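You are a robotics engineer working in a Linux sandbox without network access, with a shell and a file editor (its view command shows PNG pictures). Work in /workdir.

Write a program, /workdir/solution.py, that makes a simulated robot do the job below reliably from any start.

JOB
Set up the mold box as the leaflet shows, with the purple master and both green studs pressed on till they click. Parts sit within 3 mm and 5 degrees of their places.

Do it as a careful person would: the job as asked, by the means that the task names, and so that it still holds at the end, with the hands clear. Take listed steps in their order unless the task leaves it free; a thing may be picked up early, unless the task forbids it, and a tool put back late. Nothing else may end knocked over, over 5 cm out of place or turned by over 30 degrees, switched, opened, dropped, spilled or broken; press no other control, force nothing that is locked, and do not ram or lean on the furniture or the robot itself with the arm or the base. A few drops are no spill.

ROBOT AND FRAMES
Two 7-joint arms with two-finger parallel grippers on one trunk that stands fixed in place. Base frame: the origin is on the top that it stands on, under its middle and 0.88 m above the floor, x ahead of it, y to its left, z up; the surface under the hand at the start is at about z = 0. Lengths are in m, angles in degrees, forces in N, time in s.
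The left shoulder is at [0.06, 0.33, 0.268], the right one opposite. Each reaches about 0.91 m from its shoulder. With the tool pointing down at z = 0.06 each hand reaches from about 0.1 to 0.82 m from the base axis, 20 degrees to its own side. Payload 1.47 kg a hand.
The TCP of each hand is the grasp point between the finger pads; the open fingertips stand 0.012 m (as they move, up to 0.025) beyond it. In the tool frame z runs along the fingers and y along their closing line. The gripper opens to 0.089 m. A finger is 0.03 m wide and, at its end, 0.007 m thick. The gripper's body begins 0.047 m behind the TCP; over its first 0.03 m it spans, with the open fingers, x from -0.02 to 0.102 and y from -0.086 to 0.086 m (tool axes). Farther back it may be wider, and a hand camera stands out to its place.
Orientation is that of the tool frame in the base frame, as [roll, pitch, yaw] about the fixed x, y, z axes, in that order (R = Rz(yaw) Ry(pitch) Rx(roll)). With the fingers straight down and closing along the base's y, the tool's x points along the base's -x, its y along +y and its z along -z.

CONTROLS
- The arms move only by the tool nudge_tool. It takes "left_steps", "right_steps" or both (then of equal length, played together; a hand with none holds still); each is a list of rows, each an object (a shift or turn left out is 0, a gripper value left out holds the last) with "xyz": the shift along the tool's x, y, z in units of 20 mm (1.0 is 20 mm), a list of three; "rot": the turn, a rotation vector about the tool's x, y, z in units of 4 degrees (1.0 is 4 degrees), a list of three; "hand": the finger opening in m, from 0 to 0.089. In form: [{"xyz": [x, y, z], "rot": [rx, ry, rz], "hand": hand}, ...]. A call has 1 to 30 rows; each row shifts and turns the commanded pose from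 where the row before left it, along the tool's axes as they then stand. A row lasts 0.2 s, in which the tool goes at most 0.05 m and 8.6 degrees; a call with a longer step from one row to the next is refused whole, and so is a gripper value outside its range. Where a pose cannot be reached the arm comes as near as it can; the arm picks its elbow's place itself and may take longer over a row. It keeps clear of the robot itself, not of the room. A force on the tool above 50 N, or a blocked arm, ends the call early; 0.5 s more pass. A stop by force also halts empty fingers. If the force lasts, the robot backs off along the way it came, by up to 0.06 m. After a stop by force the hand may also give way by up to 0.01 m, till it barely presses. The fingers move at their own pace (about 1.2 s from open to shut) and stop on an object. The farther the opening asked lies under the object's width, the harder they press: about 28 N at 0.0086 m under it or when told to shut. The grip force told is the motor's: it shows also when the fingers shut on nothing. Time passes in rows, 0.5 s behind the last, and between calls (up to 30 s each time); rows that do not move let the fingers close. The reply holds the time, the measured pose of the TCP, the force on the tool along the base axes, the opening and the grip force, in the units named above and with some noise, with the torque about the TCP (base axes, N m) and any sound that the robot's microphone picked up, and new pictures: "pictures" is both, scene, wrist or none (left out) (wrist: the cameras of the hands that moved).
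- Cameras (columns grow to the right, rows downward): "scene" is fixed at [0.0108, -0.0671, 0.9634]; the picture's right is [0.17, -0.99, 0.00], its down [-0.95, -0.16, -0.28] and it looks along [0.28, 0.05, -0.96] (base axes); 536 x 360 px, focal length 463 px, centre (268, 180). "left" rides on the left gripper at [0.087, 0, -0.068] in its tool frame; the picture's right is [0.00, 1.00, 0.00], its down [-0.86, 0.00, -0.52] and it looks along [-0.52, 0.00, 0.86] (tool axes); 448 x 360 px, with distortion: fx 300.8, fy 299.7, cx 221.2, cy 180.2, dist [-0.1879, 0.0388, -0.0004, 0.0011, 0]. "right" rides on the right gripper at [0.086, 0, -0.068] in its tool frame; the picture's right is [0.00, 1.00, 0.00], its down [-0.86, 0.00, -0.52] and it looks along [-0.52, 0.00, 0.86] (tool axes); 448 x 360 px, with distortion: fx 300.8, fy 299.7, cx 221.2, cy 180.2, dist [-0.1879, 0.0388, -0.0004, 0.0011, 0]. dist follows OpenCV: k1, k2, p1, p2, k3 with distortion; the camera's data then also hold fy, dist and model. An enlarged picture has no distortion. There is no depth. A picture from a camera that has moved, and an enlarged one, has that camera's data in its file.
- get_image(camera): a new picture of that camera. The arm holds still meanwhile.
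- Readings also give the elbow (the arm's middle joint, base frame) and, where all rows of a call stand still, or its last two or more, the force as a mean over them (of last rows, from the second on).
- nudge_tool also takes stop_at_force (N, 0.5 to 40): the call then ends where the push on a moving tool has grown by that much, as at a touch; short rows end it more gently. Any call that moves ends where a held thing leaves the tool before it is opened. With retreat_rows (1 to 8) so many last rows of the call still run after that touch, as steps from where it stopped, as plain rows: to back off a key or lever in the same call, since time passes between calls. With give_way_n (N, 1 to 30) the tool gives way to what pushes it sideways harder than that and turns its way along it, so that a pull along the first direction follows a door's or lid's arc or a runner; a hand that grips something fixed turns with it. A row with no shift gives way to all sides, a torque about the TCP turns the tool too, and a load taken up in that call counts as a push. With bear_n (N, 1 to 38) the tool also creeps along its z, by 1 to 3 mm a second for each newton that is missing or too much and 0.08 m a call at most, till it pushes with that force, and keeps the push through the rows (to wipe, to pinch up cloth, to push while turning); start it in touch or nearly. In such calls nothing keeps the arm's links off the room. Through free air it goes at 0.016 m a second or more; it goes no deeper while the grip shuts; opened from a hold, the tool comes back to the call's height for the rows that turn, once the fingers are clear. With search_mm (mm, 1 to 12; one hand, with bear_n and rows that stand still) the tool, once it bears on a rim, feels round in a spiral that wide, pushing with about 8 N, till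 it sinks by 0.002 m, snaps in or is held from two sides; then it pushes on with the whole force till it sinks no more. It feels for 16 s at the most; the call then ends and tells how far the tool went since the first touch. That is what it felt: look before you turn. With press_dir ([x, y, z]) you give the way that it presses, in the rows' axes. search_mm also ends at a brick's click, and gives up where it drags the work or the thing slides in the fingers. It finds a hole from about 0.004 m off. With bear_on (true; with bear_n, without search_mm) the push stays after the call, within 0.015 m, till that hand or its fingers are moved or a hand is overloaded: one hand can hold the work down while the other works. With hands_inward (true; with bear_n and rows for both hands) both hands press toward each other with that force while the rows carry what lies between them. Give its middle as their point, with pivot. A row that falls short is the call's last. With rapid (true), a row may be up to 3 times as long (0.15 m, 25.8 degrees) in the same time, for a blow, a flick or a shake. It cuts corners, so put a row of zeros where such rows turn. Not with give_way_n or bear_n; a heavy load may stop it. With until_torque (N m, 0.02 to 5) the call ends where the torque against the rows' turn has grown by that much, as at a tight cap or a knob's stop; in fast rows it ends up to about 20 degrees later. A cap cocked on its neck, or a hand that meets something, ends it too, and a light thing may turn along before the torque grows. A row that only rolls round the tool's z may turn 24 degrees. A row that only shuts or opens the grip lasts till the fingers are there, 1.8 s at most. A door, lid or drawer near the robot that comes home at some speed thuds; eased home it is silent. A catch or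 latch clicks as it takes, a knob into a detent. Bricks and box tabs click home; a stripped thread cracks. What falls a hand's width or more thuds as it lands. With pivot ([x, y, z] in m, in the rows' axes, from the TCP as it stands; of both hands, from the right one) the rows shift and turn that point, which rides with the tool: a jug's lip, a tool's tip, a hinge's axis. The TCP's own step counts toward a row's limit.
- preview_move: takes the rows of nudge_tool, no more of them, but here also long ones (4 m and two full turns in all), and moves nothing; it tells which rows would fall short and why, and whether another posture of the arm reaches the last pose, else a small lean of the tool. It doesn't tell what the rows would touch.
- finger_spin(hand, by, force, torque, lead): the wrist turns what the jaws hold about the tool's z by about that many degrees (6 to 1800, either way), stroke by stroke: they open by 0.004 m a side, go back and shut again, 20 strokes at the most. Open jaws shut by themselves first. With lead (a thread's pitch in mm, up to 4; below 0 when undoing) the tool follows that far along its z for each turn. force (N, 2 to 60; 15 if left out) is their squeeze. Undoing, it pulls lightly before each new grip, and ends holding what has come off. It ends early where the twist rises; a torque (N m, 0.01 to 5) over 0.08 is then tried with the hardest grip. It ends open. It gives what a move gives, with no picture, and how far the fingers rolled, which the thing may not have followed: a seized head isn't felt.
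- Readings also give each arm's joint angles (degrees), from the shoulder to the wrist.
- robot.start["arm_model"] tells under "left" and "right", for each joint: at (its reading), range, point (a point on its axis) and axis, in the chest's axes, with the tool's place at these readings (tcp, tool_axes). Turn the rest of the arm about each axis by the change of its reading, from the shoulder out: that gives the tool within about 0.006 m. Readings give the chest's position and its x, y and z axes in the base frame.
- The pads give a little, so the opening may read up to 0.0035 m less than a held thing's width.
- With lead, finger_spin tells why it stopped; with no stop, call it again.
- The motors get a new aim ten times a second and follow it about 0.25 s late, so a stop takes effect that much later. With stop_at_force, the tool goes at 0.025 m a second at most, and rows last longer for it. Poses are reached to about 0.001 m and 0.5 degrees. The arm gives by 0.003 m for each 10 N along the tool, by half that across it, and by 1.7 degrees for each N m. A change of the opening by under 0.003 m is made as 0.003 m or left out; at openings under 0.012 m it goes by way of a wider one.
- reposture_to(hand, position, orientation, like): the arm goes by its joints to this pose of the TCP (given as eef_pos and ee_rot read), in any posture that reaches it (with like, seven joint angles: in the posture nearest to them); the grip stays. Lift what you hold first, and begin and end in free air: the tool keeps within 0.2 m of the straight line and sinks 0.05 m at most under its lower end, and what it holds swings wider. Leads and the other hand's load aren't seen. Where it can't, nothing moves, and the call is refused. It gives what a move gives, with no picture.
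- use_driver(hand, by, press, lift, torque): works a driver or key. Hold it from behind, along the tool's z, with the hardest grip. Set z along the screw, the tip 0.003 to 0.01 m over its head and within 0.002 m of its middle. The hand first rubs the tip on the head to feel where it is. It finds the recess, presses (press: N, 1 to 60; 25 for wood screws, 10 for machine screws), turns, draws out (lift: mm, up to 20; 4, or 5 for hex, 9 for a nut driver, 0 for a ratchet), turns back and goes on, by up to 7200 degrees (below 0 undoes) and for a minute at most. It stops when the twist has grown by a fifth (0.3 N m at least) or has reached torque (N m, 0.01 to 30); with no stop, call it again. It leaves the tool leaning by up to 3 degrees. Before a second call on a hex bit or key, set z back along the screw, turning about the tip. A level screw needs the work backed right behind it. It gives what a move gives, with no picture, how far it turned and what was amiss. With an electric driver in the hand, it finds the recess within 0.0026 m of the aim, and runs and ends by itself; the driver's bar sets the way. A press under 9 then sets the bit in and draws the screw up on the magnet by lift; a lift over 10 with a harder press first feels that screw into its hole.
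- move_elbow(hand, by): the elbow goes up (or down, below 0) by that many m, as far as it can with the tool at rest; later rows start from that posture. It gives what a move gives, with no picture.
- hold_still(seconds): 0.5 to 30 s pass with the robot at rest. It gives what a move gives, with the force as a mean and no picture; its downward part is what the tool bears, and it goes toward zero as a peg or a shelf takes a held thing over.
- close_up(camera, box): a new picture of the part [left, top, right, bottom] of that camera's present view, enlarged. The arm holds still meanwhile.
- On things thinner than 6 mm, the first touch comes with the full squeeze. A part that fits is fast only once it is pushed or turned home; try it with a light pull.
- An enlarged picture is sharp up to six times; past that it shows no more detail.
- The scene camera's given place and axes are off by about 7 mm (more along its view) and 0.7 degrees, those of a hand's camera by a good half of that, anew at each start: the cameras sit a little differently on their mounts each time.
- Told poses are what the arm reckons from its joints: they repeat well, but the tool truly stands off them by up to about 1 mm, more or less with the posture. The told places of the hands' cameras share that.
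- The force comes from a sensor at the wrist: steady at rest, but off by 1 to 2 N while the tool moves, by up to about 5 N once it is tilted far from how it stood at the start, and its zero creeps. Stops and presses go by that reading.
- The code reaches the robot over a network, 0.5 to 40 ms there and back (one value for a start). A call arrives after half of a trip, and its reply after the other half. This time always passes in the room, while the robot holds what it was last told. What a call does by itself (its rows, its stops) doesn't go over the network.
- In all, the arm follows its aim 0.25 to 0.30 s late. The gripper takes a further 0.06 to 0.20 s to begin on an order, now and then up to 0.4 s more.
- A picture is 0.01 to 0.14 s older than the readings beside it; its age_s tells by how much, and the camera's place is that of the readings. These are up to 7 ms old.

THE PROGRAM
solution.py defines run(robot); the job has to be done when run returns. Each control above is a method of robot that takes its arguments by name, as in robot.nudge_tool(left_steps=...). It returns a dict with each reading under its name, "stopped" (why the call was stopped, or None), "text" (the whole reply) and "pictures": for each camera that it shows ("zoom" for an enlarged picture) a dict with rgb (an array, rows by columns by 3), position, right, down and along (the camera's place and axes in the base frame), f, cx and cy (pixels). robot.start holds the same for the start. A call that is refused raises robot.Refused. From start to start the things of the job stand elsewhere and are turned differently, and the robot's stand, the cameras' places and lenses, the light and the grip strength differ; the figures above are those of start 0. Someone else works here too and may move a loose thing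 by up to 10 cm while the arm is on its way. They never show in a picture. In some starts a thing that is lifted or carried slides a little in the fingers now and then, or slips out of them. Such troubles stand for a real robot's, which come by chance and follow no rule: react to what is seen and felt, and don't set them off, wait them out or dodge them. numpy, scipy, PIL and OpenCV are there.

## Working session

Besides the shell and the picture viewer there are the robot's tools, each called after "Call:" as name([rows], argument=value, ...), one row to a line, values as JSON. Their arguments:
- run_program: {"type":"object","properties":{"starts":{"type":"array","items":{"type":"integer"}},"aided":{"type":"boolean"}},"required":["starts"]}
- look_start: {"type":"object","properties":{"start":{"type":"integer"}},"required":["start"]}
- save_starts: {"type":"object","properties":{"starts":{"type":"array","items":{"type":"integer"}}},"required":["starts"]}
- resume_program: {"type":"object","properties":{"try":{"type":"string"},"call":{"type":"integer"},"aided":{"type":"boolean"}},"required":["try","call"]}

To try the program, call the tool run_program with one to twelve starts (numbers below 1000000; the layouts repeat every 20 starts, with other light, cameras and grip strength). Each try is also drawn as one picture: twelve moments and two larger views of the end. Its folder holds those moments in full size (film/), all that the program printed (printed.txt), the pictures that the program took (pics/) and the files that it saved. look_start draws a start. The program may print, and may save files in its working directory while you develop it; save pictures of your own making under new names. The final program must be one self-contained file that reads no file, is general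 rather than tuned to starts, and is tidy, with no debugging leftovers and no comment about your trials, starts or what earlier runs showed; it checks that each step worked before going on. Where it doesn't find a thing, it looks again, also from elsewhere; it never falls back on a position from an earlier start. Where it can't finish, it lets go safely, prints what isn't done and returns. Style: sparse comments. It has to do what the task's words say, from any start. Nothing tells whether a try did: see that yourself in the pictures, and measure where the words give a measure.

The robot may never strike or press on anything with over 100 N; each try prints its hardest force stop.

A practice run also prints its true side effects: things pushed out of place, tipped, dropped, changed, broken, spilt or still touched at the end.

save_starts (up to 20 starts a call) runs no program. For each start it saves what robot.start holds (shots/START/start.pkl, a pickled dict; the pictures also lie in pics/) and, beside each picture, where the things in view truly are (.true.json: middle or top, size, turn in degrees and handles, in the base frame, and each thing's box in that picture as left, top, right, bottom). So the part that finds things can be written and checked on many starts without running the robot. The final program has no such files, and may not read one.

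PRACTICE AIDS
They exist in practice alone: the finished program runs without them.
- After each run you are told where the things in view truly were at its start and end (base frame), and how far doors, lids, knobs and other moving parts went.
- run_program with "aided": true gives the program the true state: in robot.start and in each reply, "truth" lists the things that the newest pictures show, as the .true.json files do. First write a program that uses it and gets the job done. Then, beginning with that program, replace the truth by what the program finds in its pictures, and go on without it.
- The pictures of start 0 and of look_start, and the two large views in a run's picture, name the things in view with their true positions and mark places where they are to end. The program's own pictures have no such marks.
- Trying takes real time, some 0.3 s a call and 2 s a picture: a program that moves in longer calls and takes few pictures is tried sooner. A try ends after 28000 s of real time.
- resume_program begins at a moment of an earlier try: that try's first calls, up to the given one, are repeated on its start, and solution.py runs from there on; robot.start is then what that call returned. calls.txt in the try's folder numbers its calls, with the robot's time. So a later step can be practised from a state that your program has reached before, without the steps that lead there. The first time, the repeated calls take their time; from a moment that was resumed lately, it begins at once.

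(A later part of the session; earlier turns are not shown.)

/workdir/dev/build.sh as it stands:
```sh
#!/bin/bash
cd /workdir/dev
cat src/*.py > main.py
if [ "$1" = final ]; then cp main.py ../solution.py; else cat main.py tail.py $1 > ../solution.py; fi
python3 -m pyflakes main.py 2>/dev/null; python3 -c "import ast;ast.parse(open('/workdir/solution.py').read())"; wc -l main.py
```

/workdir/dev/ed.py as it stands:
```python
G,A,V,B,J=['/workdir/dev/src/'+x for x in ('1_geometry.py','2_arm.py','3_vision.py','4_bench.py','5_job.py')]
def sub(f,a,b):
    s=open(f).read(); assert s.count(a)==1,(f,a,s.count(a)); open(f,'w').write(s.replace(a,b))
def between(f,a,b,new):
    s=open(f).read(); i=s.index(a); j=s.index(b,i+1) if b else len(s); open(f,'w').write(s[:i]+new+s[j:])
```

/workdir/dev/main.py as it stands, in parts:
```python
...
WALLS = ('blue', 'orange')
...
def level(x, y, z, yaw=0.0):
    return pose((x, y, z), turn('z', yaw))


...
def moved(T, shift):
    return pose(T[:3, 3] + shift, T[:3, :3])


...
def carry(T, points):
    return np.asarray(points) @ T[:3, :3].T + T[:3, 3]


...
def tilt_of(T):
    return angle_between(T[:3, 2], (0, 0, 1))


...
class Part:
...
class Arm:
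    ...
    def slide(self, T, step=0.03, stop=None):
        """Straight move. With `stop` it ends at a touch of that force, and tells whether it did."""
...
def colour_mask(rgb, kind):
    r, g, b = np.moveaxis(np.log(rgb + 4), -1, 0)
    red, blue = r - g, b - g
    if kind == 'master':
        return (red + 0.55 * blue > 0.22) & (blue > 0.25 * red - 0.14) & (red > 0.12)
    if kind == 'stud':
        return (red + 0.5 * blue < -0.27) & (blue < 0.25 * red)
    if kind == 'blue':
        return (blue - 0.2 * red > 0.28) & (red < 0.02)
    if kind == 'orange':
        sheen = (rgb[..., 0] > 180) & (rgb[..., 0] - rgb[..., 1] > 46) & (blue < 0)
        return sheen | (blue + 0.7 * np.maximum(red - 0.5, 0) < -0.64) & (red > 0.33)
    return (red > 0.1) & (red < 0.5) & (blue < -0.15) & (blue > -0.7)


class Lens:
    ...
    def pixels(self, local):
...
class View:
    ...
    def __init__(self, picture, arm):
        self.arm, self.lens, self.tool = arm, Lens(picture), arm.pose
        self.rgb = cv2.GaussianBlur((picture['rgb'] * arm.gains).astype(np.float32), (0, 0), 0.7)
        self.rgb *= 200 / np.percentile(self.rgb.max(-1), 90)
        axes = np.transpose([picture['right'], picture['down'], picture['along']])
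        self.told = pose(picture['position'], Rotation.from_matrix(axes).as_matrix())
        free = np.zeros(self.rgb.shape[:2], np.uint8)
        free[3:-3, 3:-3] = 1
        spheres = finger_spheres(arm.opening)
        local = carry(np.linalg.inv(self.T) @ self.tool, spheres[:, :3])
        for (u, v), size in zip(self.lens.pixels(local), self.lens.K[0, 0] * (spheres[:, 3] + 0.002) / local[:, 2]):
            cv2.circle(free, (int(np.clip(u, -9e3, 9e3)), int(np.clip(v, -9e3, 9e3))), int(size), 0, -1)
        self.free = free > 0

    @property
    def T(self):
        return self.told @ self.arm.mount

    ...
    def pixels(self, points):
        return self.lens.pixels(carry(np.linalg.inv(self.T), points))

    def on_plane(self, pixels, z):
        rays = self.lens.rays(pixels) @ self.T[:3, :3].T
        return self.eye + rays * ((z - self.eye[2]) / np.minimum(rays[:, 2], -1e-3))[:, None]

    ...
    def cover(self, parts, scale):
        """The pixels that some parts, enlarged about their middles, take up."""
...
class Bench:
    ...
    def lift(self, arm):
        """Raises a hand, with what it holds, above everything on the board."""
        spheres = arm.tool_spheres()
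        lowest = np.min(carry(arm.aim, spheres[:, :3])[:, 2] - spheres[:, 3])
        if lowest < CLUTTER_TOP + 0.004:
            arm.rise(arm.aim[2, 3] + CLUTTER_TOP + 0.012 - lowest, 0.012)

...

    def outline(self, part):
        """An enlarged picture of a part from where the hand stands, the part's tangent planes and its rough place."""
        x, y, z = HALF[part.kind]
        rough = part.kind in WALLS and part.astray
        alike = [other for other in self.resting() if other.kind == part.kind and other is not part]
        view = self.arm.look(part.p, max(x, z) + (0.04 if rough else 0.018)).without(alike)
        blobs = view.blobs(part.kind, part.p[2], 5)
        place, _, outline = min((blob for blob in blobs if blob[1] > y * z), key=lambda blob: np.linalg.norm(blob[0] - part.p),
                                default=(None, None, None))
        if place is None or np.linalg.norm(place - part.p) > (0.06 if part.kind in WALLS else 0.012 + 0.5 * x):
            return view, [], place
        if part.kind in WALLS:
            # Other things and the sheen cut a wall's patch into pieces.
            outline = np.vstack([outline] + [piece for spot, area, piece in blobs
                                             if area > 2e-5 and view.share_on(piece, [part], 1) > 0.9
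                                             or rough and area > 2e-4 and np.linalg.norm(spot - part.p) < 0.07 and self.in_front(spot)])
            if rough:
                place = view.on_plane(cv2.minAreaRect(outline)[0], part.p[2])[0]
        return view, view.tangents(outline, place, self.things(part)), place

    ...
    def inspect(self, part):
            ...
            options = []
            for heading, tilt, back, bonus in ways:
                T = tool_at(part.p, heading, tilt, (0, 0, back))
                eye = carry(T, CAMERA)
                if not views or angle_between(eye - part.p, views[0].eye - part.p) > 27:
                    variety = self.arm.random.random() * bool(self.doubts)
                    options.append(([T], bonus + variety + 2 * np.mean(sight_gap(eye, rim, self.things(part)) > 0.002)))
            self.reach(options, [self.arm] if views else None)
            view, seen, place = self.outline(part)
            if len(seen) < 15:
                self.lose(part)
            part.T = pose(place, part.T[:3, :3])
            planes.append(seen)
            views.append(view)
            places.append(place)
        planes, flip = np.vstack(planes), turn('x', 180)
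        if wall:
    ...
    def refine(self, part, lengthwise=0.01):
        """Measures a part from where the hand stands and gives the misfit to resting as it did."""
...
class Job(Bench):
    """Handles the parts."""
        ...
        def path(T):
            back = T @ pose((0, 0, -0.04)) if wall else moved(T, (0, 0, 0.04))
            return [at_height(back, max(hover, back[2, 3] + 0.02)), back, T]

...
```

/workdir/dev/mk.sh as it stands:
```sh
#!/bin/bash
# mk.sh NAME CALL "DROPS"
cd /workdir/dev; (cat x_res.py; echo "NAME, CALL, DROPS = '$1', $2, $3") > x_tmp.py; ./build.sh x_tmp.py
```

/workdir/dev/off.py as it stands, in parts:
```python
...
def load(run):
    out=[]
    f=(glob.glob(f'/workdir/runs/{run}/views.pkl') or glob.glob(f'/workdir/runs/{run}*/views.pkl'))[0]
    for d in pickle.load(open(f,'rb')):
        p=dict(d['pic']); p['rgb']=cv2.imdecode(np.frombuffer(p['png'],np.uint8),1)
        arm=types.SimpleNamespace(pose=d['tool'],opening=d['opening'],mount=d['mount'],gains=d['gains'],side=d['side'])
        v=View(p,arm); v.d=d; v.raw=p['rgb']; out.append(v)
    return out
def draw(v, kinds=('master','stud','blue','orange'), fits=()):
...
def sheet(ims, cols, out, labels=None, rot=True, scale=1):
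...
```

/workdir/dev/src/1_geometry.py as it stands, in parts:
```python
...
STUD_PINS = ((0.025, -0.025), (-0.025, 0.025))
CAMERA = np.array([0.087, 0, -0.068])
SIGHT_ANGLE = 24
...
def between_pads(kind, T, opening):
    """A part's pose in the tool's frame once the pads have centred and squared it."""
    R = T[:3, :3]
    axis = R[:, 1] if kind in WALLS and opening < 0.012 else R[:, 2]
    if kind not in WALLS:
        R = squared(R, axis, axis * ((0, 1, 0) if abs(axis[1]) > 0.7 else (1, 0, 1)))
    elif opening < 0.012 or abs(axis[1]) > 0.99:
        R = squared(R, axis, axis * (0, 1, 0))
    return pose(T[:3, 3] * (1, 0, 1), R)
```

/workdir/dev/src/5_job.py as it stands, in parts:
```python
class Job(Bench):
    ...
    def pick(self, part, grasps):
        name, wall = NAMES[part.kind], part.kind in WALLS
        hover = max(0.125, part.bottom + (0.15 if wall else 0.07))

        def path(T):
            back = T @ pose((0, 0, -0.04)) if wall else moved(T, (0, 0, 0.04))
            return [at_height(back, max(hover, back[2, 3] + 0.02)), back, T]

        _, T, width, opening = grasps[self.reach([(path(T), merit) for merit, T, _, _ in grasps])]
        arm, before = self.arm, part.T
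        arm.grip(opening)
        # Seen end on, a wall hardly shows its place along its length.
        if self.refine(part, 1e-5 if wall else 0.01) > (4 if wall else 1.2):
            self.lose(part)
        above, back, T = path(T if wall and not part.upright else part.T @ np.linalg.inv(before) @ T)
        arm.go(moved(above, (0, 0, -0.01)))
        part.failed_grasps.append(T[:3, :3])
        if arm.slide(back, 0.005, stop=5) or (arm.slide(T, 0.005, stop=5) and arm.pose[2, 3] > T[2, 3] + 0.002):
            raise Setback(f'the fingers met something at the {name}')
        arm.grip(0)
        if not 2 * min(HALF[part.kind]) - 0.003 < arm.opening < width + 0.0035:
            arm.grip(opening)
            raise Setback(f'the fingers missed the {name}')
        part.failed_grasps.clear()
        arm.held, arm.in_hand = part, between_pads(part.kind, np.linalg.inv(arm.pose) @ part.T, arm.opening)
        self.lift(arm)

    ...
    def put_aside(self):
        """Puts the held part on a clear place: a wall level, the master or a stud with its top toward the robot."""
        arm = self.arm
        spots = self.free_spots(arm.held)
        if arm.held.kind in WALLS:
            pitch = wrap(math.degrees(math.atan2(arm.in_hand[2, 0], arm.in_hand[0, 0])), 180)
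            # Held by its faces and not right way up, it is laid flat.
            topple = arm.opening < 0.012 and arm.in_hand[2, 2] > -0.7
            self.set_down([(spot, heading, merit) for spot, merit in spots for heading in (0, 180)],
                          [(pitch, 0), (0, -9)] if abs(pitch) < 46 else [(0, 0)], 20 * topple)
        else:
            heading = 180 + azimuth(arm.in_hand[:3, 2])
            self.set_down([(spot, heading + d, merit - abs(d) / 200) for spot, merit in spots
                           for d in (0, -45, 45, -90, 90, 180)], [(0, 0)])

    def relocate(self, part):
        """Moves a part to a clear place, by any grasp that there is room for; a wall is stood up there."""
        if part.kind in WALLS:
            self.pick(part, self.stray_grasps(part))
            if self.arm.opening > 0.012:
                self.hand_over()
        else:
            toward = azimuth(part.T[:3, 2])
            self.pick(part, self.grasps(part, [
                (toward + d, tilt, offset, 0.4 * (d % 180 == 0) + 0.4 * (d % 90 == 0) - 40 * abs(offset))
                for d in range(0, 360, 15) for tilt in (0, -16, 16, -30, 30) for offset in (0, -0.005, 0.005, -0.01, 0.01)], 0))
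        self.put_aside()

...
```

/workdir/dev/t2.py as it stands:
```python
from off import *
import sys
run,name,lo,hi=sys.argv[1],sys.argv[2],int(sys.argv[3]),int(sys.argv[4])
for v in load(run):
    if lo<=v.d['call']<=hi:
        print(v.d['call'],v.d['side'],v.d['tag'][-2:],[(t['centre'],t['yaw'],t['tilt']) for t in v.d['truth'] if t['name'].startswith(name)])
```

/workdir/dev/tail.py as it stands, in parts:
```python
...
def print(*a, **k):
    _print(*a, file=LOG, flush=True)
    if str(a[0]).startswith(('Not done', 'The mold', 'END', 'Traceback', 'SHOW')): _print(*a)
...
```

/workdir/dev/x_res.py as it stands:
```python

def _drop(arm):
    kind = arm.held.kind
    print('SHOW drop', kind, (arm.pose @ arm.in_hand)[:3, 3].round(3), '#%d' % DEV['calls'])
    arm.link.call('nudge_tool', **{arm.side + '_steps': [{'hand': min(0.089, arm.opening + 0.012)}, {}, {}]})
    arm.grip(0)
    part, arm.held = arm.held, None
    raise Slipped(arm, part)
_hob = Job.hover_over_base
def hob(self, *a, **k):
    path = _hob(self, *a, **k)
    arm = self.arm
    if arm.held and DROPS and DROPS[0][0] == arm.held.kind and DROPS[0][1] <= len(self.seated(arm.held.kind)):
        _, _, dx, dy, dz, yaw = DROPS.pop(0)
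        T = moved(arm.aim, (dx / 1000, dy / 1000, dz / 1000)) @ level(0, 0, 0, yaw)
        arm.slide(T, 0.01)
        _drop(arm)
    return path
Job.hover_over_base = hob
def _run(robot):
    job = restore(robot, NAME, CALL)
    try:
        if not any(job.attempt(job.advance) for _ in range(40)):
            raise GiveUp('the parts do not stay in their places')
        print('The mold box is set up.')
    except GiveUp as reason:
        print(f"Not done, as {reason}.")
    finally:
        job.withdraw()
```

```bash
cd /workdir/runs; cut -c1-200 025_start20/log.txt | grep -v "stopped in row" | head -80
```

```text
STEP #255 advance ['orange'] t=374 cpu=0
  refine 0.42 n48 blue [0.328  0.029  0.0479] tilt 0 az -92 | err [ 0.   2.  -0.1] true [0.328, 0.027, 0.048] yaw -92 tilt 0
  seated True drift -0.7 [3] blue [0.328  0.029  0.0479] tilt 0 az -92 | err [ 0.   2.  -0.1] true [0.328, 0.027, 0.048] yaw -92 tilt 0
  refine 0.33 n46 blue [0.2487 0.0311 0.0479] tilt 0 az -92 | err [-0.3  1.1 -0.1] true [0.249, 0.03, 0.048] yaw 88 tilt 0
  seated True drift -0.3 [3] blue [0.2481 0.0312 0.0479] tilt 0 az -92 | err [-0.9  1.2 -0.1] true [0.249, 0.03, 0.048] yaw 88 tilt 0
  refine 0.86 n48 orange [ 0.2801 -0.1666  0.036 ] tilt 0 az -2 | err [-0.9 -0.6 -0. ] true [0.281, -0.166, 0.036] yaw -2 tilt 0
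  refine 0.36 n48 orange [ 0.2801 -0.1667  0.036 ] tilt 0 az -2 | err [-0.9 -0.7 -0. ] true [0.281, -0.166, 0.036] yaw -2 tilt 0
  picked #272 right head -2 w 0.0059 in_hand [-0.0001  0.      0.028 ] q [ 36. -36.   1. 160.   1.  56.  38.]
  base True [0.2882 0.0288 0.0276] 178.2 0.03 [2] err [0.2 0.8 0.6] true [0.288, 0.028, 0.022] yaw -92 tilt 0
  HELD orange true-exp(tool) [ 1.2  0.1 -0.5] tilt 0 exp 0 w 0.0059 gf 27.4
SHOW drop orange [ 0.292 -0.011  0.127] #277
Setback: the orange wall slipped out of the fingers
Setback: that was no orange wall
  inspect 0.65 left orange [ 0.2964 -0.0104  0.0631] tilt 16 az -2 | err [0.4 1.6 1.1] true [0.296, -0.012, 0.062] yaw -2 tilt 15
  refine 1.17 n48 orange [ 0.2964 -0.0117  0.0631] tilt 16 az -2 | err [0.4 0.3 1.1] true [0.296, -0.012, 0.062] yaw -2 tilt 15
  picked #355 left head 178 w 0.0059 in_hand [-0.0003 -0.      0.0279] q [  27.   -6.   28.  132.    3.   54. -129.]
      #359 touch 2.5 at [-0.2  0.1 31.7]
  let go #359 [ 0.2809 -0.0916  0.0646] part [ 0.2885 -0.0916  0.0377] head -180 q [ 37.  16.  29. 130. -39.  35. -83.]
STEP #361 advance ['orange'] t=533 cpu=11
  refine inf n40 blue [0.328  0.0292 0.0482] tilt 0 az -92 | err [-46.    3.2  31.2] true [0.374, 0.026, 0.017] yaw -91 tilt 121
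  seated False drift -0.7 [4] blue [0.328  0.0292 0.0482] tilt 0 az -92 | err [-46.    3.2  31.2] true [0.374, 0.026, 0.017] yaw -91 tilt 121
  refine 0.21 n48 blue [0.2482 0.0319 0.0482] tilt 0 az -92 | err [0.2 0.9 0.2] true [0.248, 0.031, 0.048] yaw 88 tilt 0
  seated True drift -1.0 [4] blue [0.2481 0.0319 0.0482] tilt 0 az -92 | err [0.1 0.9 0.2] true [0.248, 0.031, 0.048] yaw 88 tilt 0
  refine inf n35 blue [0.3285 0.0288 0.0484] tilt 0 az -92 | err [-45.5   2.8  31.4] true [0.374, 0.026, 0.017] yaw -91 tilt 121
  seated False drift -0.7 [3] blue [0.3285 0.0288 0.0484] tilt 0 az -92 | err [-45.5   2.8  31.4] true [0.374, 0.026, 0.017] yaw -91 tilt 121
One blue wall does not sit right.
STEP #368 advance ['blue'] t=537 cpu=11
  inspect 0.26 left blue [0.3748 0.0271 0.0175] tilt 122 az -91 | err [0.8 1.1 0.5] true [0.374, 0.026, 0.017] yaw -91 tilt 121
Setback: out of reach
  inspect 0.12 left blue [0.3746 0.0268 0.0177] tilt 121 az -90 | err [0.6 0.8 0.7] true [0.374, 0.026, 0.017] yaw -91 tilt 121
Setback: out of reach
  inspect 0.18 left blue [0.3749 0.0269 0.0171] tilt 121 az -91 | err [0.9 0.9 0.1] true [0.374, 0.026, 0.017] yaw -91 tilt 121
Setback: out of reach
  inspect 0.13 left blue [0.3746 0.027  0.0172] tilt 121 az -91 | err [0.6 1.  0.2] true [0.374, 0.026, 0.017] yaw -91 tilt 121
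Setback: out of reach
  inspect 0.11 left blue [0.3748 0.027  0.0171] tilt 121 az -91 | err [0.8 1.  0.1] true [0.374, 0.026, 0.017] yaw -91 tilt 121
Setback: out of reach
  inspect 0.17 left blue [0.3745 0.027  0.0174] tilt 121 az -91 | err [0.5 1.  0.4] true [0.374, 0.026, 0.017] yaw -91 tilt 121
Setback: out of reach
  inspect 0.16 left blue [0.3744 0.0274 0.0166] tilt 121 az -91 | err [ 0.4  1.4 -0.4] true [0.374, 0.026, 0.017] yaw -91 tilt 121
Setback: out of reach
  inspect 0.10 left blue [0.3746 0.027  0.0164] tilt 121 az -91 | err [ 0.6  1.  -0.6] true [0.374, 0.026, 0.017] yaw -91 tilt 121
Setback: out of reach
Not done, as too many setbacks.
END calls 406 views 46 cpu 18
```

```bash
cd /workdir/dev; python3 t2.py 025_start20 blue 278 372 | cut -c1-170 | awk 'NR%2==1' | head -20; cat > t13.py <<'E'
from off import *
import sys
run=sys.argv[1]; calls=[int(x) for x in sys.argv[3:]]
vs=[v for v in load(run) if v.d['call'] in calls]
sheet([draw(v,(sys.argv[2],),[(k,T) for k,T,s in v.d['parts'] if k==sys.argv[2]]) for v in vs],min(4,len(vs)),'/workdir/v/a.png',['%d %s'%(v.d['call'],v.d['tag'][-2]) for v in vs],scale=0.9)
E
python3 - <<'E'
import sys; sys.path.insert(0,'/workdir/dev')
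from off import *
print([(v.d['call'],v.d['tag'][-2]) for v in load('025_start20')])
E
```

```text
283 right ['scan', 'overview'] [([0.334, 0.027, 0.048], -92.0, 14), ([0.248, 0.03, 0.048], 88.0, 0)]
288 right ['inspect', 'outline'] [([0.334, 0.027, 0.048], -92.0, 14), ([0.248, 0.03, 0.048], 88.0, 0)]
293 right ['scan', 'overview'] [([0.334, 0.027, 0.048], -92.0, 14), ([0.248, 0.03, 0.048], 88.0, 0)]
300 left ['scan', 'overview'] [([0.334, 0.027, 0.048], -92.0, 14), ([0.248, 0.03, 0.048], 88.0, 0)]
307 right ['scan', 'overview'] [([0.334, 0.027, 0.048], -92.0, 14), ([0.248, 0.03, 0.048], 88.0, 0)]
317 right ['scan', 'overview'] [([0.334, 0.027, 0.048], -92.0, 14), ([0.248, 0.03, 0.048], 88.0, 0)]
325 left ['scan', 'overview'] [([0.334, 0.027, 0.048], -92.0, 14), ([0.248, 0.03, 0.048], 88.0, 0)]
338 left ['scan', 'overview'] [([0.334, 0.027, 0.048], -92.0, 14), ([0.248, 0.03, 0.048], 88.0, 0)]
343 left ['inspect', 'outline'] [([0.334, 0.027, 0.048], -92.0, 14), ([0.248, 0.03, 0.048], 88.0, 0)]
350 left ['refine', 'outline'] [([0.334, 0.027, 0.048], -92.0, 14), ([0.248, 0.03, 0.048], 88.0, 0)]
364 left ['refine', 'outline'] [([0.374, 0.026, 0.017], -91.0, 121), ([0.248, 0.031, 0.048], 88.0, 0)]
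367 left ['box_is_sound', 'overview'] [([0.374, 0.026, 0.017], -91.0, 121), ([0.248, 0.031, 0.048], 88.0, 0)]
370 left ['inspect', 'outline'] [([0.374, 0.026, 0.017], -91.0, 121), ([0.248, 0.031, 0.048], 88.0, 0)]
[(259, 'box_is_sound'), (260, 'refine'), (261, 'refine'), (263, 'refine'), (267, 'refine'), (275, 'g'), (283, 'scan'), (285, 'inspect'), (288, 'inspect'), (291, 'scan'), (293, 'scan'), (295, 'scan'), (300, 'scan'), (305, 'scan'), (307, 'scan'), (312, 'scan'), (317, 'scan'), (322, 'scan'), (325, 'scan'), (331, 'scan'), (338, 'scan'), (340, 'scan'), (343, 'inspect'), (346, 'inspect'), (350, 'refine'), (363, 'box_is_sound'), (364, 'refine'), (365, 'refine'), (367, 'box_is_sound'), (368, 'refine'), (370, 'inspect'), (372, 'inspect'), (374, 'inspect'), (376, 'inspect'), (378, 'inspect'), (381, 'inspect'), (383, 'inspect'), (385, 'inspect'), (387, 'inspect'), (389, 'inspect'), (391, 'inspect'), (393, 'inspect'), (395, 'inspect'), (398, 'inspect'), (400, 'inspect'), (403, 'inspect')]
```

```bash
cd /workdir/dev; python3 t13.py 025_start20 orange 283 285 288 343 346 350 363 370
```

```text
(no output)
```

View /workdir/v/a.png

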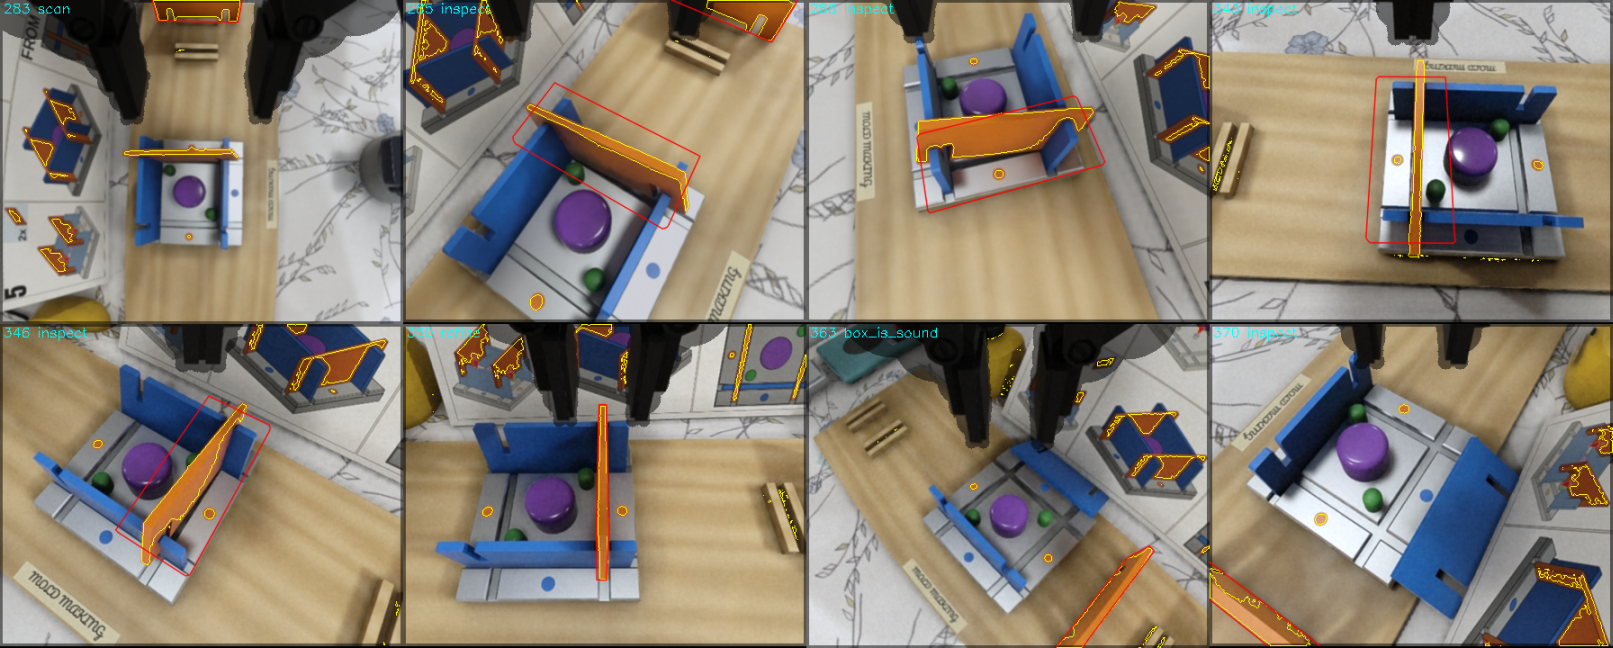

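```bash
cd /workdir/dev; cat > e.py <<'E'
from ed import *
sub(J,'''arm.opening)
        self.lift(arm)

    def let_go''','''arm.opening)
        if wall and 3 < tilt_of(part.T) < 45:
            # Drawn out along its slots, it leaves behind a wall that it crosses.
            arm.slide(moved(arm.aim, 0.03 * part.T[:3, 2]), 0.003)
        self.lift(arm)

    def let_go''')
E
python3 e.py; ./mk.sh 023_start20 255 "[('orange',0,5,0,0,0),('orange',0,10,-12,0,15),('orange',1,20,20,5,0),('orange',1,0,-10,0,30)]"
```

```text
1650 main.py
```

Call:
resume_program(try="023_start20", call=255, aided=true)

```text
start 20: the program ran to its end; ended at 531 s after 146 calls; force stops 0; side effects: none; picture: runs/026_start20/film.png
truly, at the start (base frame, m): grooved base middle [0.288, 0.028, 0.022], turned -92.0 degrees; blue wall middle [0.261, 0.284, 0.036], turned -2.0 degrees; orange wall middle [0.281, -0.166, 0.036], turned -2.0 degrees; blue wall middle [0.259, 0.224, 0.036], turned -2.0 degrees; orange wall middle [0.279, -0.226, 0.036], turned -2.0 degrees; paperweight master middle [0.179, -0.002, 0.023], turned -149.0 degrees; locating stud middle [0.21, 0.152, 0.016], turned 177.0 degrees; locating stud middle [0.341, -0.079, 0.016], turned -3.0 degrees; paint shaker rubber cup middle [0.453, 0.23, 0.082], slid to -0.0 (shut 0.0, open 0.004); paint shaker middle [0.453, 0.23, 0.035], turned -90.0 degrees; mold box leaflet middle [0.495, -0.06, 0.133], turned -90.0 degrees; ultraviolet lamp middle [0.418, -0.42, 0.048], turned -90.0 degrees; paint shaker cord middle [0.627, 0.167, 0.062]; ultraviolet lamp start button middle [0.368, -0.485, 0.1], slid to -0.0 (shut 0.0, open 0.003); ultraviolet lamp tray middle [0.375, -0.42, 0.019], slid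 to 0.0 (shut 0.0, open 0.13); mold making board middle [0.273, 0.029, 0.01], turned -92.0 degrees
truly, at the end (base frame, m): grooved base middle [0.288, 0.028, 0.022], turned -92.0 degrees; blue wall middle [0.322, 0.02, 0.048], turned -92.0 degrees; orange wall middle [0.289, -0.102, 0.036], turned 0.0 degrees; blue wall middle [0.242, 0.022, 0.048], turned 88.0 degrees; orange wall middle [0.279, -0.226, 0.036], turned -2.0 degrees; paperweight master middle [0.288, 0.028, 0.041], turned -149.0 degrees; locating stud middle [0.313, 0.002, 0.036], turned -69.0 degrees; locating stud middle [0.264, 0.054, 0.036], turned -90.0 degrees; ink bottle middle [0.568, -0.35, 0.578], turned -110.0 degrees; ink bottle middle [0.569, -0.304, 0.578], turned -58.0 degrees; ink bottle middle [0.565, -0.397, 0.578], turned -108.0 degrees; ink bottle middle [0.567, -0.252, 0.578], turned -100.0 degrees; ink bottle middle [0.567, -0.445, 0.578], turned -112.0 degrees; ink bottle middle [0.566, -0.493, 0.578], turned -91.0 degrees; resin stirrer head middle [0.396, 0.45, 0.299], slid to 0.0 (shut 0.0, open 0.11)
truly, parts that move: paint shaker rubber cup slides from 0 (shut) to 4 (open) mm: -0 at the start, -0 to -0 on the way, -0 at the end; ultraviolet lamp start button slides from 0 (shut) to 3 (open) mm: -0 at the start, -0 to -0 on the way, -0 at the end; ultraviolet lamp tray slides from 0 (shut) to 130 (open) mm: 0 at the start, 0 to 0 on the way, 0 at the end; resin bench first stack first drawer slides from 0 (shut) to 380 (open) mm: 0 at the start, 0 to 0 on the way, 0 at the end; resin stirrer head slides from 0 (shut) to 110 (open) mm: 0 at the start, 0 to 0 on the way, 0 at the end; resin stirrer paddle turns from 0 (shut) to 360 (open) degrees: 0 at the start,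 0 to 0 on the way, 0 at the end; resin stirrer power switch turns from 0 (shut) to 40 (open) degrees: -0 at the start, -0 to -0 on the way, -0 at the end
SHOW drop orange [ 0.292 -0.011  0.127] #277
Not done, as too many setbacks.
END calls 401 views 51 cpu 16
```

```bash
cd /workdir/runs; cut -c1-170 026_start20/log.txt | grep -v "stopped in row\|seated True\|HELD\|  base\|refine 0.*blue" | tail -n +4 | head -90
```

```text
  picked #272 right head -2 w 0.0059 in_hand [ 0.0003 -0.      0.0275] q [ 35. -36.   2. 160.   1.  55.  38.]
SHOW drop orange [ 0.292 -0.011  0.127] #277
Setback: the orange wall slipped out of the fingers
  inspect 1.30 right orange [ 0.2909 -0.0189  0.0758] tilt 19 az -2 | err [-1.1 -7.9  0.8] true [0.292, -0.011, 0.075] yaw -2 tilt 0
  refine 2.81 n34 orange [ 0.2909 -0.0195  0.0758] tilt 19 az -3 | err [-1.1 -8.5  0.8] true [0.292, -0.011, 0.075] yaw -2 tilt 0
Setback: the fingers missed the orange wall
  inspect 1.36 right orange [ 0.2912 -0.0182  0.0761] tilt 10 az -2 | err [-0.8 -3.2  1.1] true [0.292, -0.015, 0.075] yaw -2 tilt 0
  refine 0.40 n48 orange [ 0.2912 -0.0186  0.0761] tilt 10 az -2 | err [-0.8 -3.6  1.1] true [0.292, -0.015, 0.075] yaw -2 tilt 0
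  picked #312 right head -2 w 0.0059 in_hand [-0.0006  0.      0.0301] q [ 18.  -4.  38. 130.  -4.  61.  60.]
      #316 touch 2.5 at [-0.   0.2 29.5]
  let go #316 [ 0.2884 -0.1015  0.0656] part [ 0.2884 -0.1016  0.0355] head -0 q [ 15. -11.  33. 159.  10.  31.  38.]
STEP #318 advance ['orange'] t=457 cpu=4
  seated False drift 6.5 [3] blue [0.3279 0.0216 0.0484] tilt 0 az -92 | err [5.9 1.6 0.4] true [0.322, 0.02, 0.048] yaw -92 tilt 14
  seated False drift 6.7 [3] blue [0.2479 0.024  0.0484] tilt 0 az -92 | err [5.9 2.  0.4] true [0.242, 0.022, 0.048] yaw 88 tilt 14
  seated False drift 7.6 [3] blue [0.3281 0.0198 0.0484] tilt 0 az -92 | err [ 6.1 -0.2  0.4] true [0.322, 0.02, 0.048] yaw -92 tilt 14
  seated False drift 7.7 [3] blue [0.2481 0.0222 0.0484] tilt 0 az -92 | err [6.1 0.2 0.4] true [0.242, 0.022, 0.048] yaw 88 tilt 14
One blue wall does not sit right.
One blue wall does not sit right.
STEP #326 advance ['blue'] t=461 cpu=5
  inspect 0.63 right blue [0.3217 0.021  0.0485] tilt 14 az -92 | err [-0.3  1.   0.5] true [0.322, 0.02, 0.048] yaw -92 tilt 14
  refine 4.27 n45 blue [0.3211 0.0211 0.0485] tilt 14 az -92 | err [-0.9  1.1  0.5] true [0.322, 0.02, 0.048] yaw -92 tilt 14
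Setback: the blue wall is not where it was
  inspect 0.56 right blue [0.3208 0.0205 0.0482] tilt 12 az -92 | err [-1.2  0.5  0.2] true [0.322, 0.02, 0.048] yaw -92 tilt 14
  refine 4.20 n48 blue [0.3204 0.0205 0.0482] tilt 12 az -92 | err [-1.6  0.5  0.2] true [0.322, 0.02, 0.048] yaw -92 tilt 14
Setback: the blue wall is not where it was
  inspect 0.61 right blue [0.3207 0.0204 0.0484] tilt 12 az -92 | err [-1.3  0.4  0.4] true [0.322, 0.02, 0.048] yaw -92 tilt 14
  refine 4.24 n48 blue [0.3202 0.0205 0.0484] tilt 12 az -92 | err [-1.8  0.5  0.4] true [0.322, 0.02, 0.048] yaw -92 tilt 14
Setback: the blue wall is not where it was
  inspect 0.74 right blue [0.3207 0.0206 0.0486] tilt 11 az -92 | err [-1.3  0.6  0.6] true [0.322, 0.02, 0.048] yaw -92 tilt 14
  refine 4.15 n48 blue [0.3197 0.0206 0.0486] tilt 11 az -92 | err [-2.3  0.6  0.6] true [0.322, 0.02, 0.048] yaw -92 tilt 14
Setback: the blue wall is not where it was
  inspect 0.69 right blue [0.3211 0.0206 0.0486] tilt 11 az -92 | err [-0.9  0.6  0.6] true [0.322, 0.02, 0.048] yaw -92 tilt 14
  refine 4.28 n48 blue [0.3203 0.0206 0.0486] tilt 11 az -92 | err [-1.7  0.6  0.6] true [0.322, 0.02, 0.048] yaw -92 tilt 14
Setback: the blue wall is not where it was
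  inspect 0.61 right blue [0.3209 0.0205 0.0481] tilt 11 az -92 | err [-1.1  0.5  0.1] true [0.322, 0.02, 0.048] yaw -92 tilt 14
  refine 4.27 n48 blue [0.3201 0.0205 0.0481] tilt 11 az -92 | err [-1.9  0.5  0.1] true [0.322, 0.02, 0.048] yaw -92 tilt 14
Setback: the blue wall is not where it was
  inspect 0.68 right blue [0.3209 0.0207 0.0488] tilt 12 az -92 | err [-1.1  0.7  0.8] true [0.322, 0.02, 0.048] yaw -92 tilt 14
  refine 4.33 n48 blue [0.3202 0.0207 0.0488] tilt 12 az -92 | err [-1.8  0.7  0.8] true [0.322, 0.02, 0.048] yaw -92 tilt 14
Setback: the blue wall is not where it was
  inspect 0.62 right blue [0.3206 0.0206 0.0484] tilt 12 az -92 | err [-1.4  0.6  0.4] true [0.322, 0.02, 0.048] yaw -92 tilt 14
  refine 4.29 n48 blue [0.3202 0.0206 0.0484] tilt 12 az -92 | err [-1.8  0.6  0.4] true [0.322, 0.02, 0.048] yaw -92 tilt 14
Setback: the blue wall is not where it was
Not done, as too many setbacks.
END calls 401 views 51 cpu 16
```

```bash
cd /workdir/dev; python3 - <<'E'
import sys; sys.path.insert(0,'/workdir/dev')
from off import *
vs=load('026_start20'); print([(v.d['call'],v.d['tag'][-2]) for v in vs][:22])
ims=[]
for v in [v for v in vs if v.d['tag'][-2]=='inspect'][:4]:
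    t=[t for t in v.d['truth'] if t['name']=='orange wall' and t['centre'][2]>0.05][0]
    T=level(*t['centre'],t['yaw'])
    ims.append(draw(v,('orange',),[('orange',T)]))
    pts=carry(T,[(x,0,z) for x in (0.0,) for z in np.linspace(0.024,-0.024,7)])
    px=v.pixels(pts).astype(int); c=v.rgb[px[:,1],px[:,0]]; l=np.log(c+4)
    print(v.d['call'],[(int(a[0]),round(float(b[0]-b[1]),2),round(float(b[2]-b[1]),2)) for a,b in zip(c,l)])
sheet(ims,4,'/workdir/v/a.png',scale=0.9)
E
```

```text
[(259, 'box_is_sound'), (260, 'refine'), (261, 'refine'), (263, 'refine'), (267, 'refine'), (275, 'g'), (283, 'scan'), (285, 'inspect'), (288, 'inspect'), (292, 'refine'), (300, 'inspect'), (302, 'inspect'), (306, 'refine'), (320, 'box_is_sound'), (321, 'refine'), (322, 'refine'), (324, 'box_is_sound'), (325, 'refine'), (326, 'refine'), (328, 'inspect'), (331, 'inspect'), (335, 'refine')]
285 [(209, 0.48, -1.07), (138, 0.62, -0.89), (126, 0.59, -0.52), (124, 0.58, -0.5), (120, 0.56, -0.47), (116, 0.55, -0.43), (106, 0.53, -0.32)]
288 [(188, 0.55, -1.0), (192, 0.58, -1.16), (190, 0.59, -1.16), (192, 0.58, -1.12), (191, 0.58, -1.12), (187, 0.59, -1.08), (181, 0.59, -1.07)]
300 [(220, 0.38, -0.45), (197, 0.48, -0.6), (196, 0.49, -0.59), (197, 0.48, -0.59), (196, 0.49, -0.59), (194, 0.48, -0.58), (195, 0.49, -0.57)]
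302 [(206, 0.45, -0.66), (131, 0.6, -0.71), (116, 0.61, -0.51), (116, 0.59, -0.47), (112, 0.57, -0.41), (107, 0.55, -0.38), (100, 0.55, -0.3)]
```

View /workdir/v/a.png

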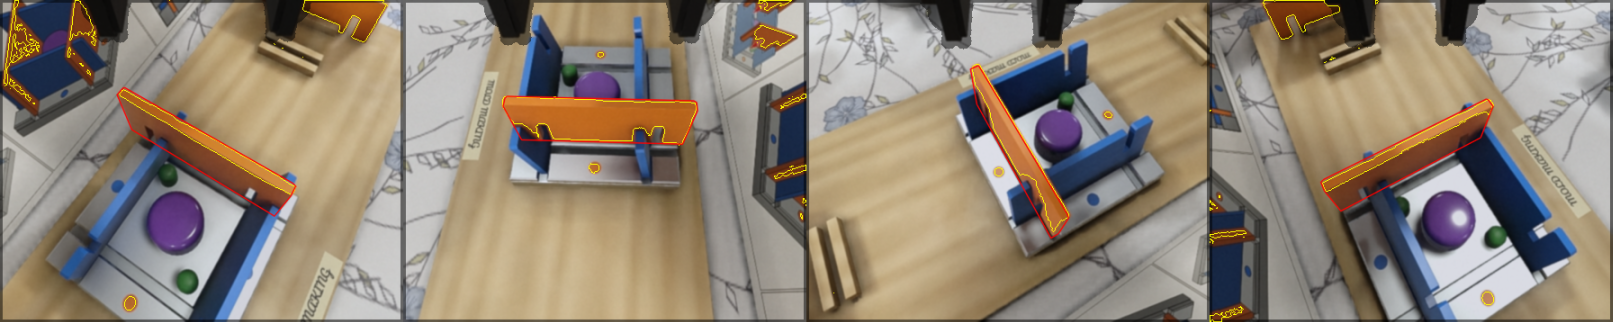

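```bash
cd /workdir/dev; cat > t15.py <<'E'
from off import *
import glob
def extra(rgb):
    r,g,b=np.moveaxis(np.log(rgb+4),-1,0); red,blue=r-g,b-g
    return (red>0.46)&(red<0.68)&(blue<-0.25)&(rgb[...,0]>60)
rows=[];gain=[]
for d in sorted(glob.glob('/workdir/runs/02[0346]*')):
    name=d.split('/')[-1]
    try: vs=load(name)
    except Exception as e: continue
    for v in vs:
        if v.d['tag'][-2] not in('scan','refine','inspect') or not v.d['truth'] or v.d['board'] is None: continue
        ws=[t for t in v.d['truth'] if t['name']=='orange wall']
        if any(t['tilt']>3 for t in ws): continue
        ps=[Part('orange',level(*t['centre'],t['yaw'])) for t in ws]
        cov=cv2.dilate(v.cover(ps,1.05),np.ones((9,9)))>0
        old=colour_mask(v.rgb,'orange'); new=cv2.morphologyEx((old|extra(v.rgb)).astype(np.uint8),cv2.MORPH_OPEN,np.ones((3,3)))>0
        old=cv2.morphologyEx(old.astype(np.uint8),cv2.MORPH_OPEN,np.ones((3,3)))>0
        add=new&~old&~cov&v.free
        yy,xx=np.nonzero(add)
        n=0
        if len(xx):
            P=v.on_plane(np.c_[xx,yy],0.02)-v.d['board'][:3,3]; n=int(((P[:,0]<0.11)&(np.abs(P[:,1])<0.3)&(P[:,0]>-0.15)).sum())
        rows.append((n,name,v.d['call'])); gain.append(((new&cov).sum(),(old&cov).sum()))
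rows.sort(reverse=True); print(len(rows),rows[:12]); g=np.array(gain); print(g.sum(0))
ims=[]
for n,name,c in rows[:8]:
    v=[v for v in load(name) if v.d['call']==c][0]; im=draw(v,('orange',)); im[extra(v.rgb)&~colour_mask(v.rgb,'orange')]=(0,255,0); ims.append(im)
sheet(ims,4,'/workdir/v/a.png',[str(r) for r in rows[:8]],scale=0.9)
E
python3 t15.py
```

```text
1050 [(6344, '023_start26', 283), (5252, '020_start3', 374), (4241, '026_start20', 267), (4224, '023_start22', 274), (4175, '024_start41', 303), (3992, '020_start7', 285), (3594, '020_start19', 423), (3116, '020_start14', 353), (3054, '020_start18', 315), (2992, '023_start33', 264), (2904, '020_start7', 281), (2856, '024_start55', 331)]
[3002369 2736577]
```

View /workdir/v/a.png

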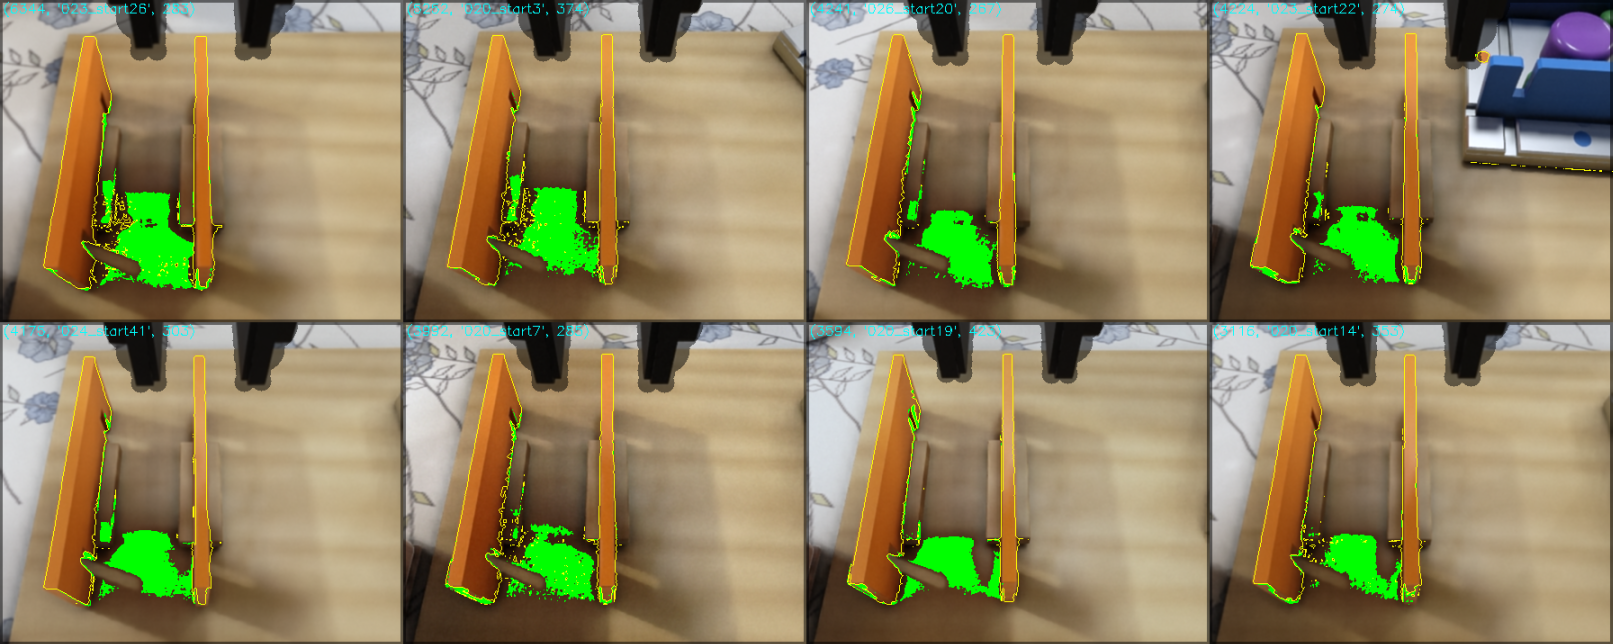

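```bash
cd /workdir/dev; sed -i 's/(rgb\[...,0\]>60)/(rgb[...,0]>95)/; s/red>0.46/red>0.49/' t15.py; python3 t15.py
```

```text
1050 [(285, '020_start18', 306), (273, '023_start36', 371), (242, '024_start55', 134), (206, '023_start36', 335), (203, '024_start55', 185), (199, '023_start36', 372), (197, '020_start18', 305), (172, '024_start55', 325), (135, '023_start26', 306), (123, '023_start36', 128), (123, '023_start26', 336), (117, '023_start35', 130)]
[2870699 2736577]
```

View /workdir/v/a.png

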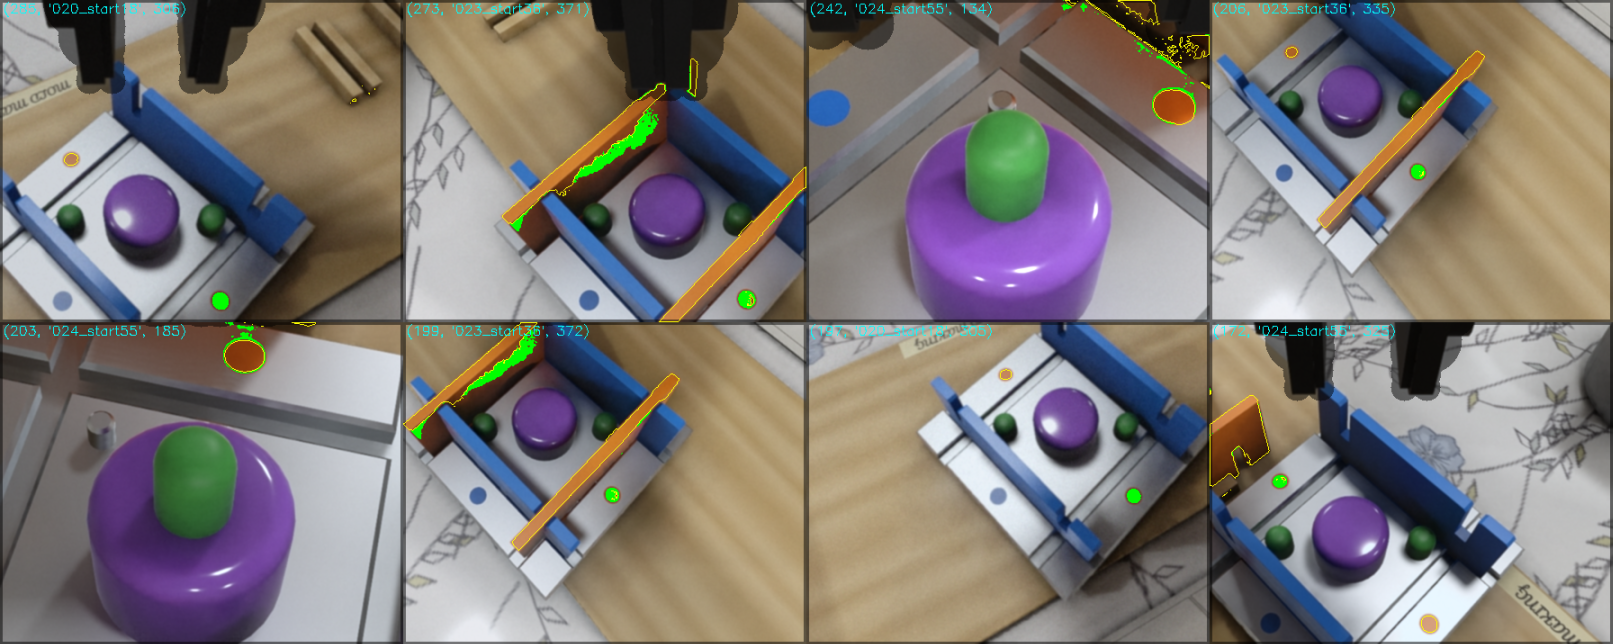

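```bash
cd /workdir/dev; cat > e.py <<'E'
from ed import *
sub(V,'''        return sheen | (blue + 0.7''','''        shade = (rgb[..., 0] > 95) & (red > 0.49) & (red < 0.68) & (blue < -0.25)
        return sheen | shade | (blue + 0.7''')
sub(B,"def outline(self, part):","def outline(self, part, rough=False):")
sub(B,"        rough = part.kind in WALLS and part.astray\n","")
sub(B,"view, seen, place = self.outline(part)","view, seen, place = self.outline(part, wall and part.astray)")
E
python3 e.py; ./build.sh; cat > t16.py <<'E'
from off import *
import main, glob, types
new=main.colour_mask
def old(rgb,kind):
    if kind!='orange': return new(rgb,kind)
    r,g,b=np.moveaxis(np.log(rgb+4),-1,0); red,blue=r-g,b-g
    return (rgb[...,0]>180)&(rgb[...,0]-rgb[...,1]>46)&(blue<0)|(blue+0.7*np.maximum(red-0.5,0)<-0.64)&(red>0.33)
def bench(v):
    b=Job.__new__(Job); b.board,b.base,b.cleats,b.doubts=v.d['board'],v.d['base'],[],[]
    b.arm=types.SimpleNamespace(look=lambda *a:v,held=None); b.arms=[b.arm]; b.parts=[]
    for k,T,s in v.d['parts']:
        p=Part(k,T); p.seat=s; b.parts.append(p)
    return b
if __name__=='__main__':
  R=[]
  for d in sorted(glob.glob('/workdir/runs/02[03]*')):
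    for v in load(d.split('/')[-1]):
        if v.d['tag'][-2]!='refine': continue
        b=bench(v); c=np.array(v.free.shape[::-1])/2
        i=int(np.argmin([np.linalg.norm(v.pixels(p.p)-c) for p in b.parts]))
        if b.parts[i].kind!='orange' or not b.parts[i].upright: continue
        row=[]
        for f in (old,new):
            main.colour_mask=f; b=bench(v); p=b.parts[i]; m=b.refine(p,1e-5 if v.d['tag'][-3]=='pick' else 0.01)
            t=min([t for t in v.d['truth'] if t['name']=='orange wall'],key=lambda t:np.linalg.norm(p.p-t['centre']))
            row+=[min(m,9),1000*np.linalg.norm(p.p[:2]-t['centre'][:2])]
        R.append(row)
        if abs(row[0]-row[2])>0.3 or abs(row[1]-row[3])>0.7: print(d[-12:],v.d['call'],v.d['tag'][-3],np.round(row,2))
  R=np.array(R); print(len(R)); print(np.percentile(R,[50,90,100],axis=0))
E
python3 t16.py
```

```text
1650 main.py
111
[[0.2596 1.1308 0.2596 1.1309]
 [0.9695 2.2491 0.9695 2.2469]
 [2.0363 8.2146 2.0358 8.2146]]
```

```bash
cd /workdir/dev; grep -n "0\.012" src/1_geometry.py src/5_job.py | grep -i opening; cat > e.py <<'E'
from ed import *
sub(G,"CAMERA = np","BY_FACES = 0.02  # openings under this hold a wall by its faces\nCAMERA = np")
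sub(G,"kind in WALLS and opening < 0.012","kind in WALLS and opening < BY_FACES")
sub(G,"elif opening < 0.012 or","elif opening < BY_FACES or")
sub(J,"topple = arm.opening < 0.012 and","topple = arm.opening < BY_FACES and")
sub(J,"if self.arm.opening > 0.012:","if self.arm.opening > BY_FACES:")
sub(J,"arm.opening < width + 0.0035:","arm.opening < width + (0.008 if wall and part.astray else 0.0035):")
E
python3 e.py;  ./mk.sh 023_start20 255 "[('orange',0,5,0,0,0),('orange',0,10,-12,0,15),('orange',1,20,20,5,0),('orange',1,0,-10,0,30)]"
```

```text
src/1_geometry.py:257:    axis = R[:, 1] if kind in WALLS and opening < 0.012 else R[:, 2]
src/1_geometry.py:260:    elif opening < 0.012 or abs(axis[1]) > 0.99:
src/5_job.py:135:            topple = arm.opening < 0.012 and arm.in_hand[2, 2] > -0.7
src/5_job.py:147:            if self.arm.opening > 0.012:
1651 main.py
```

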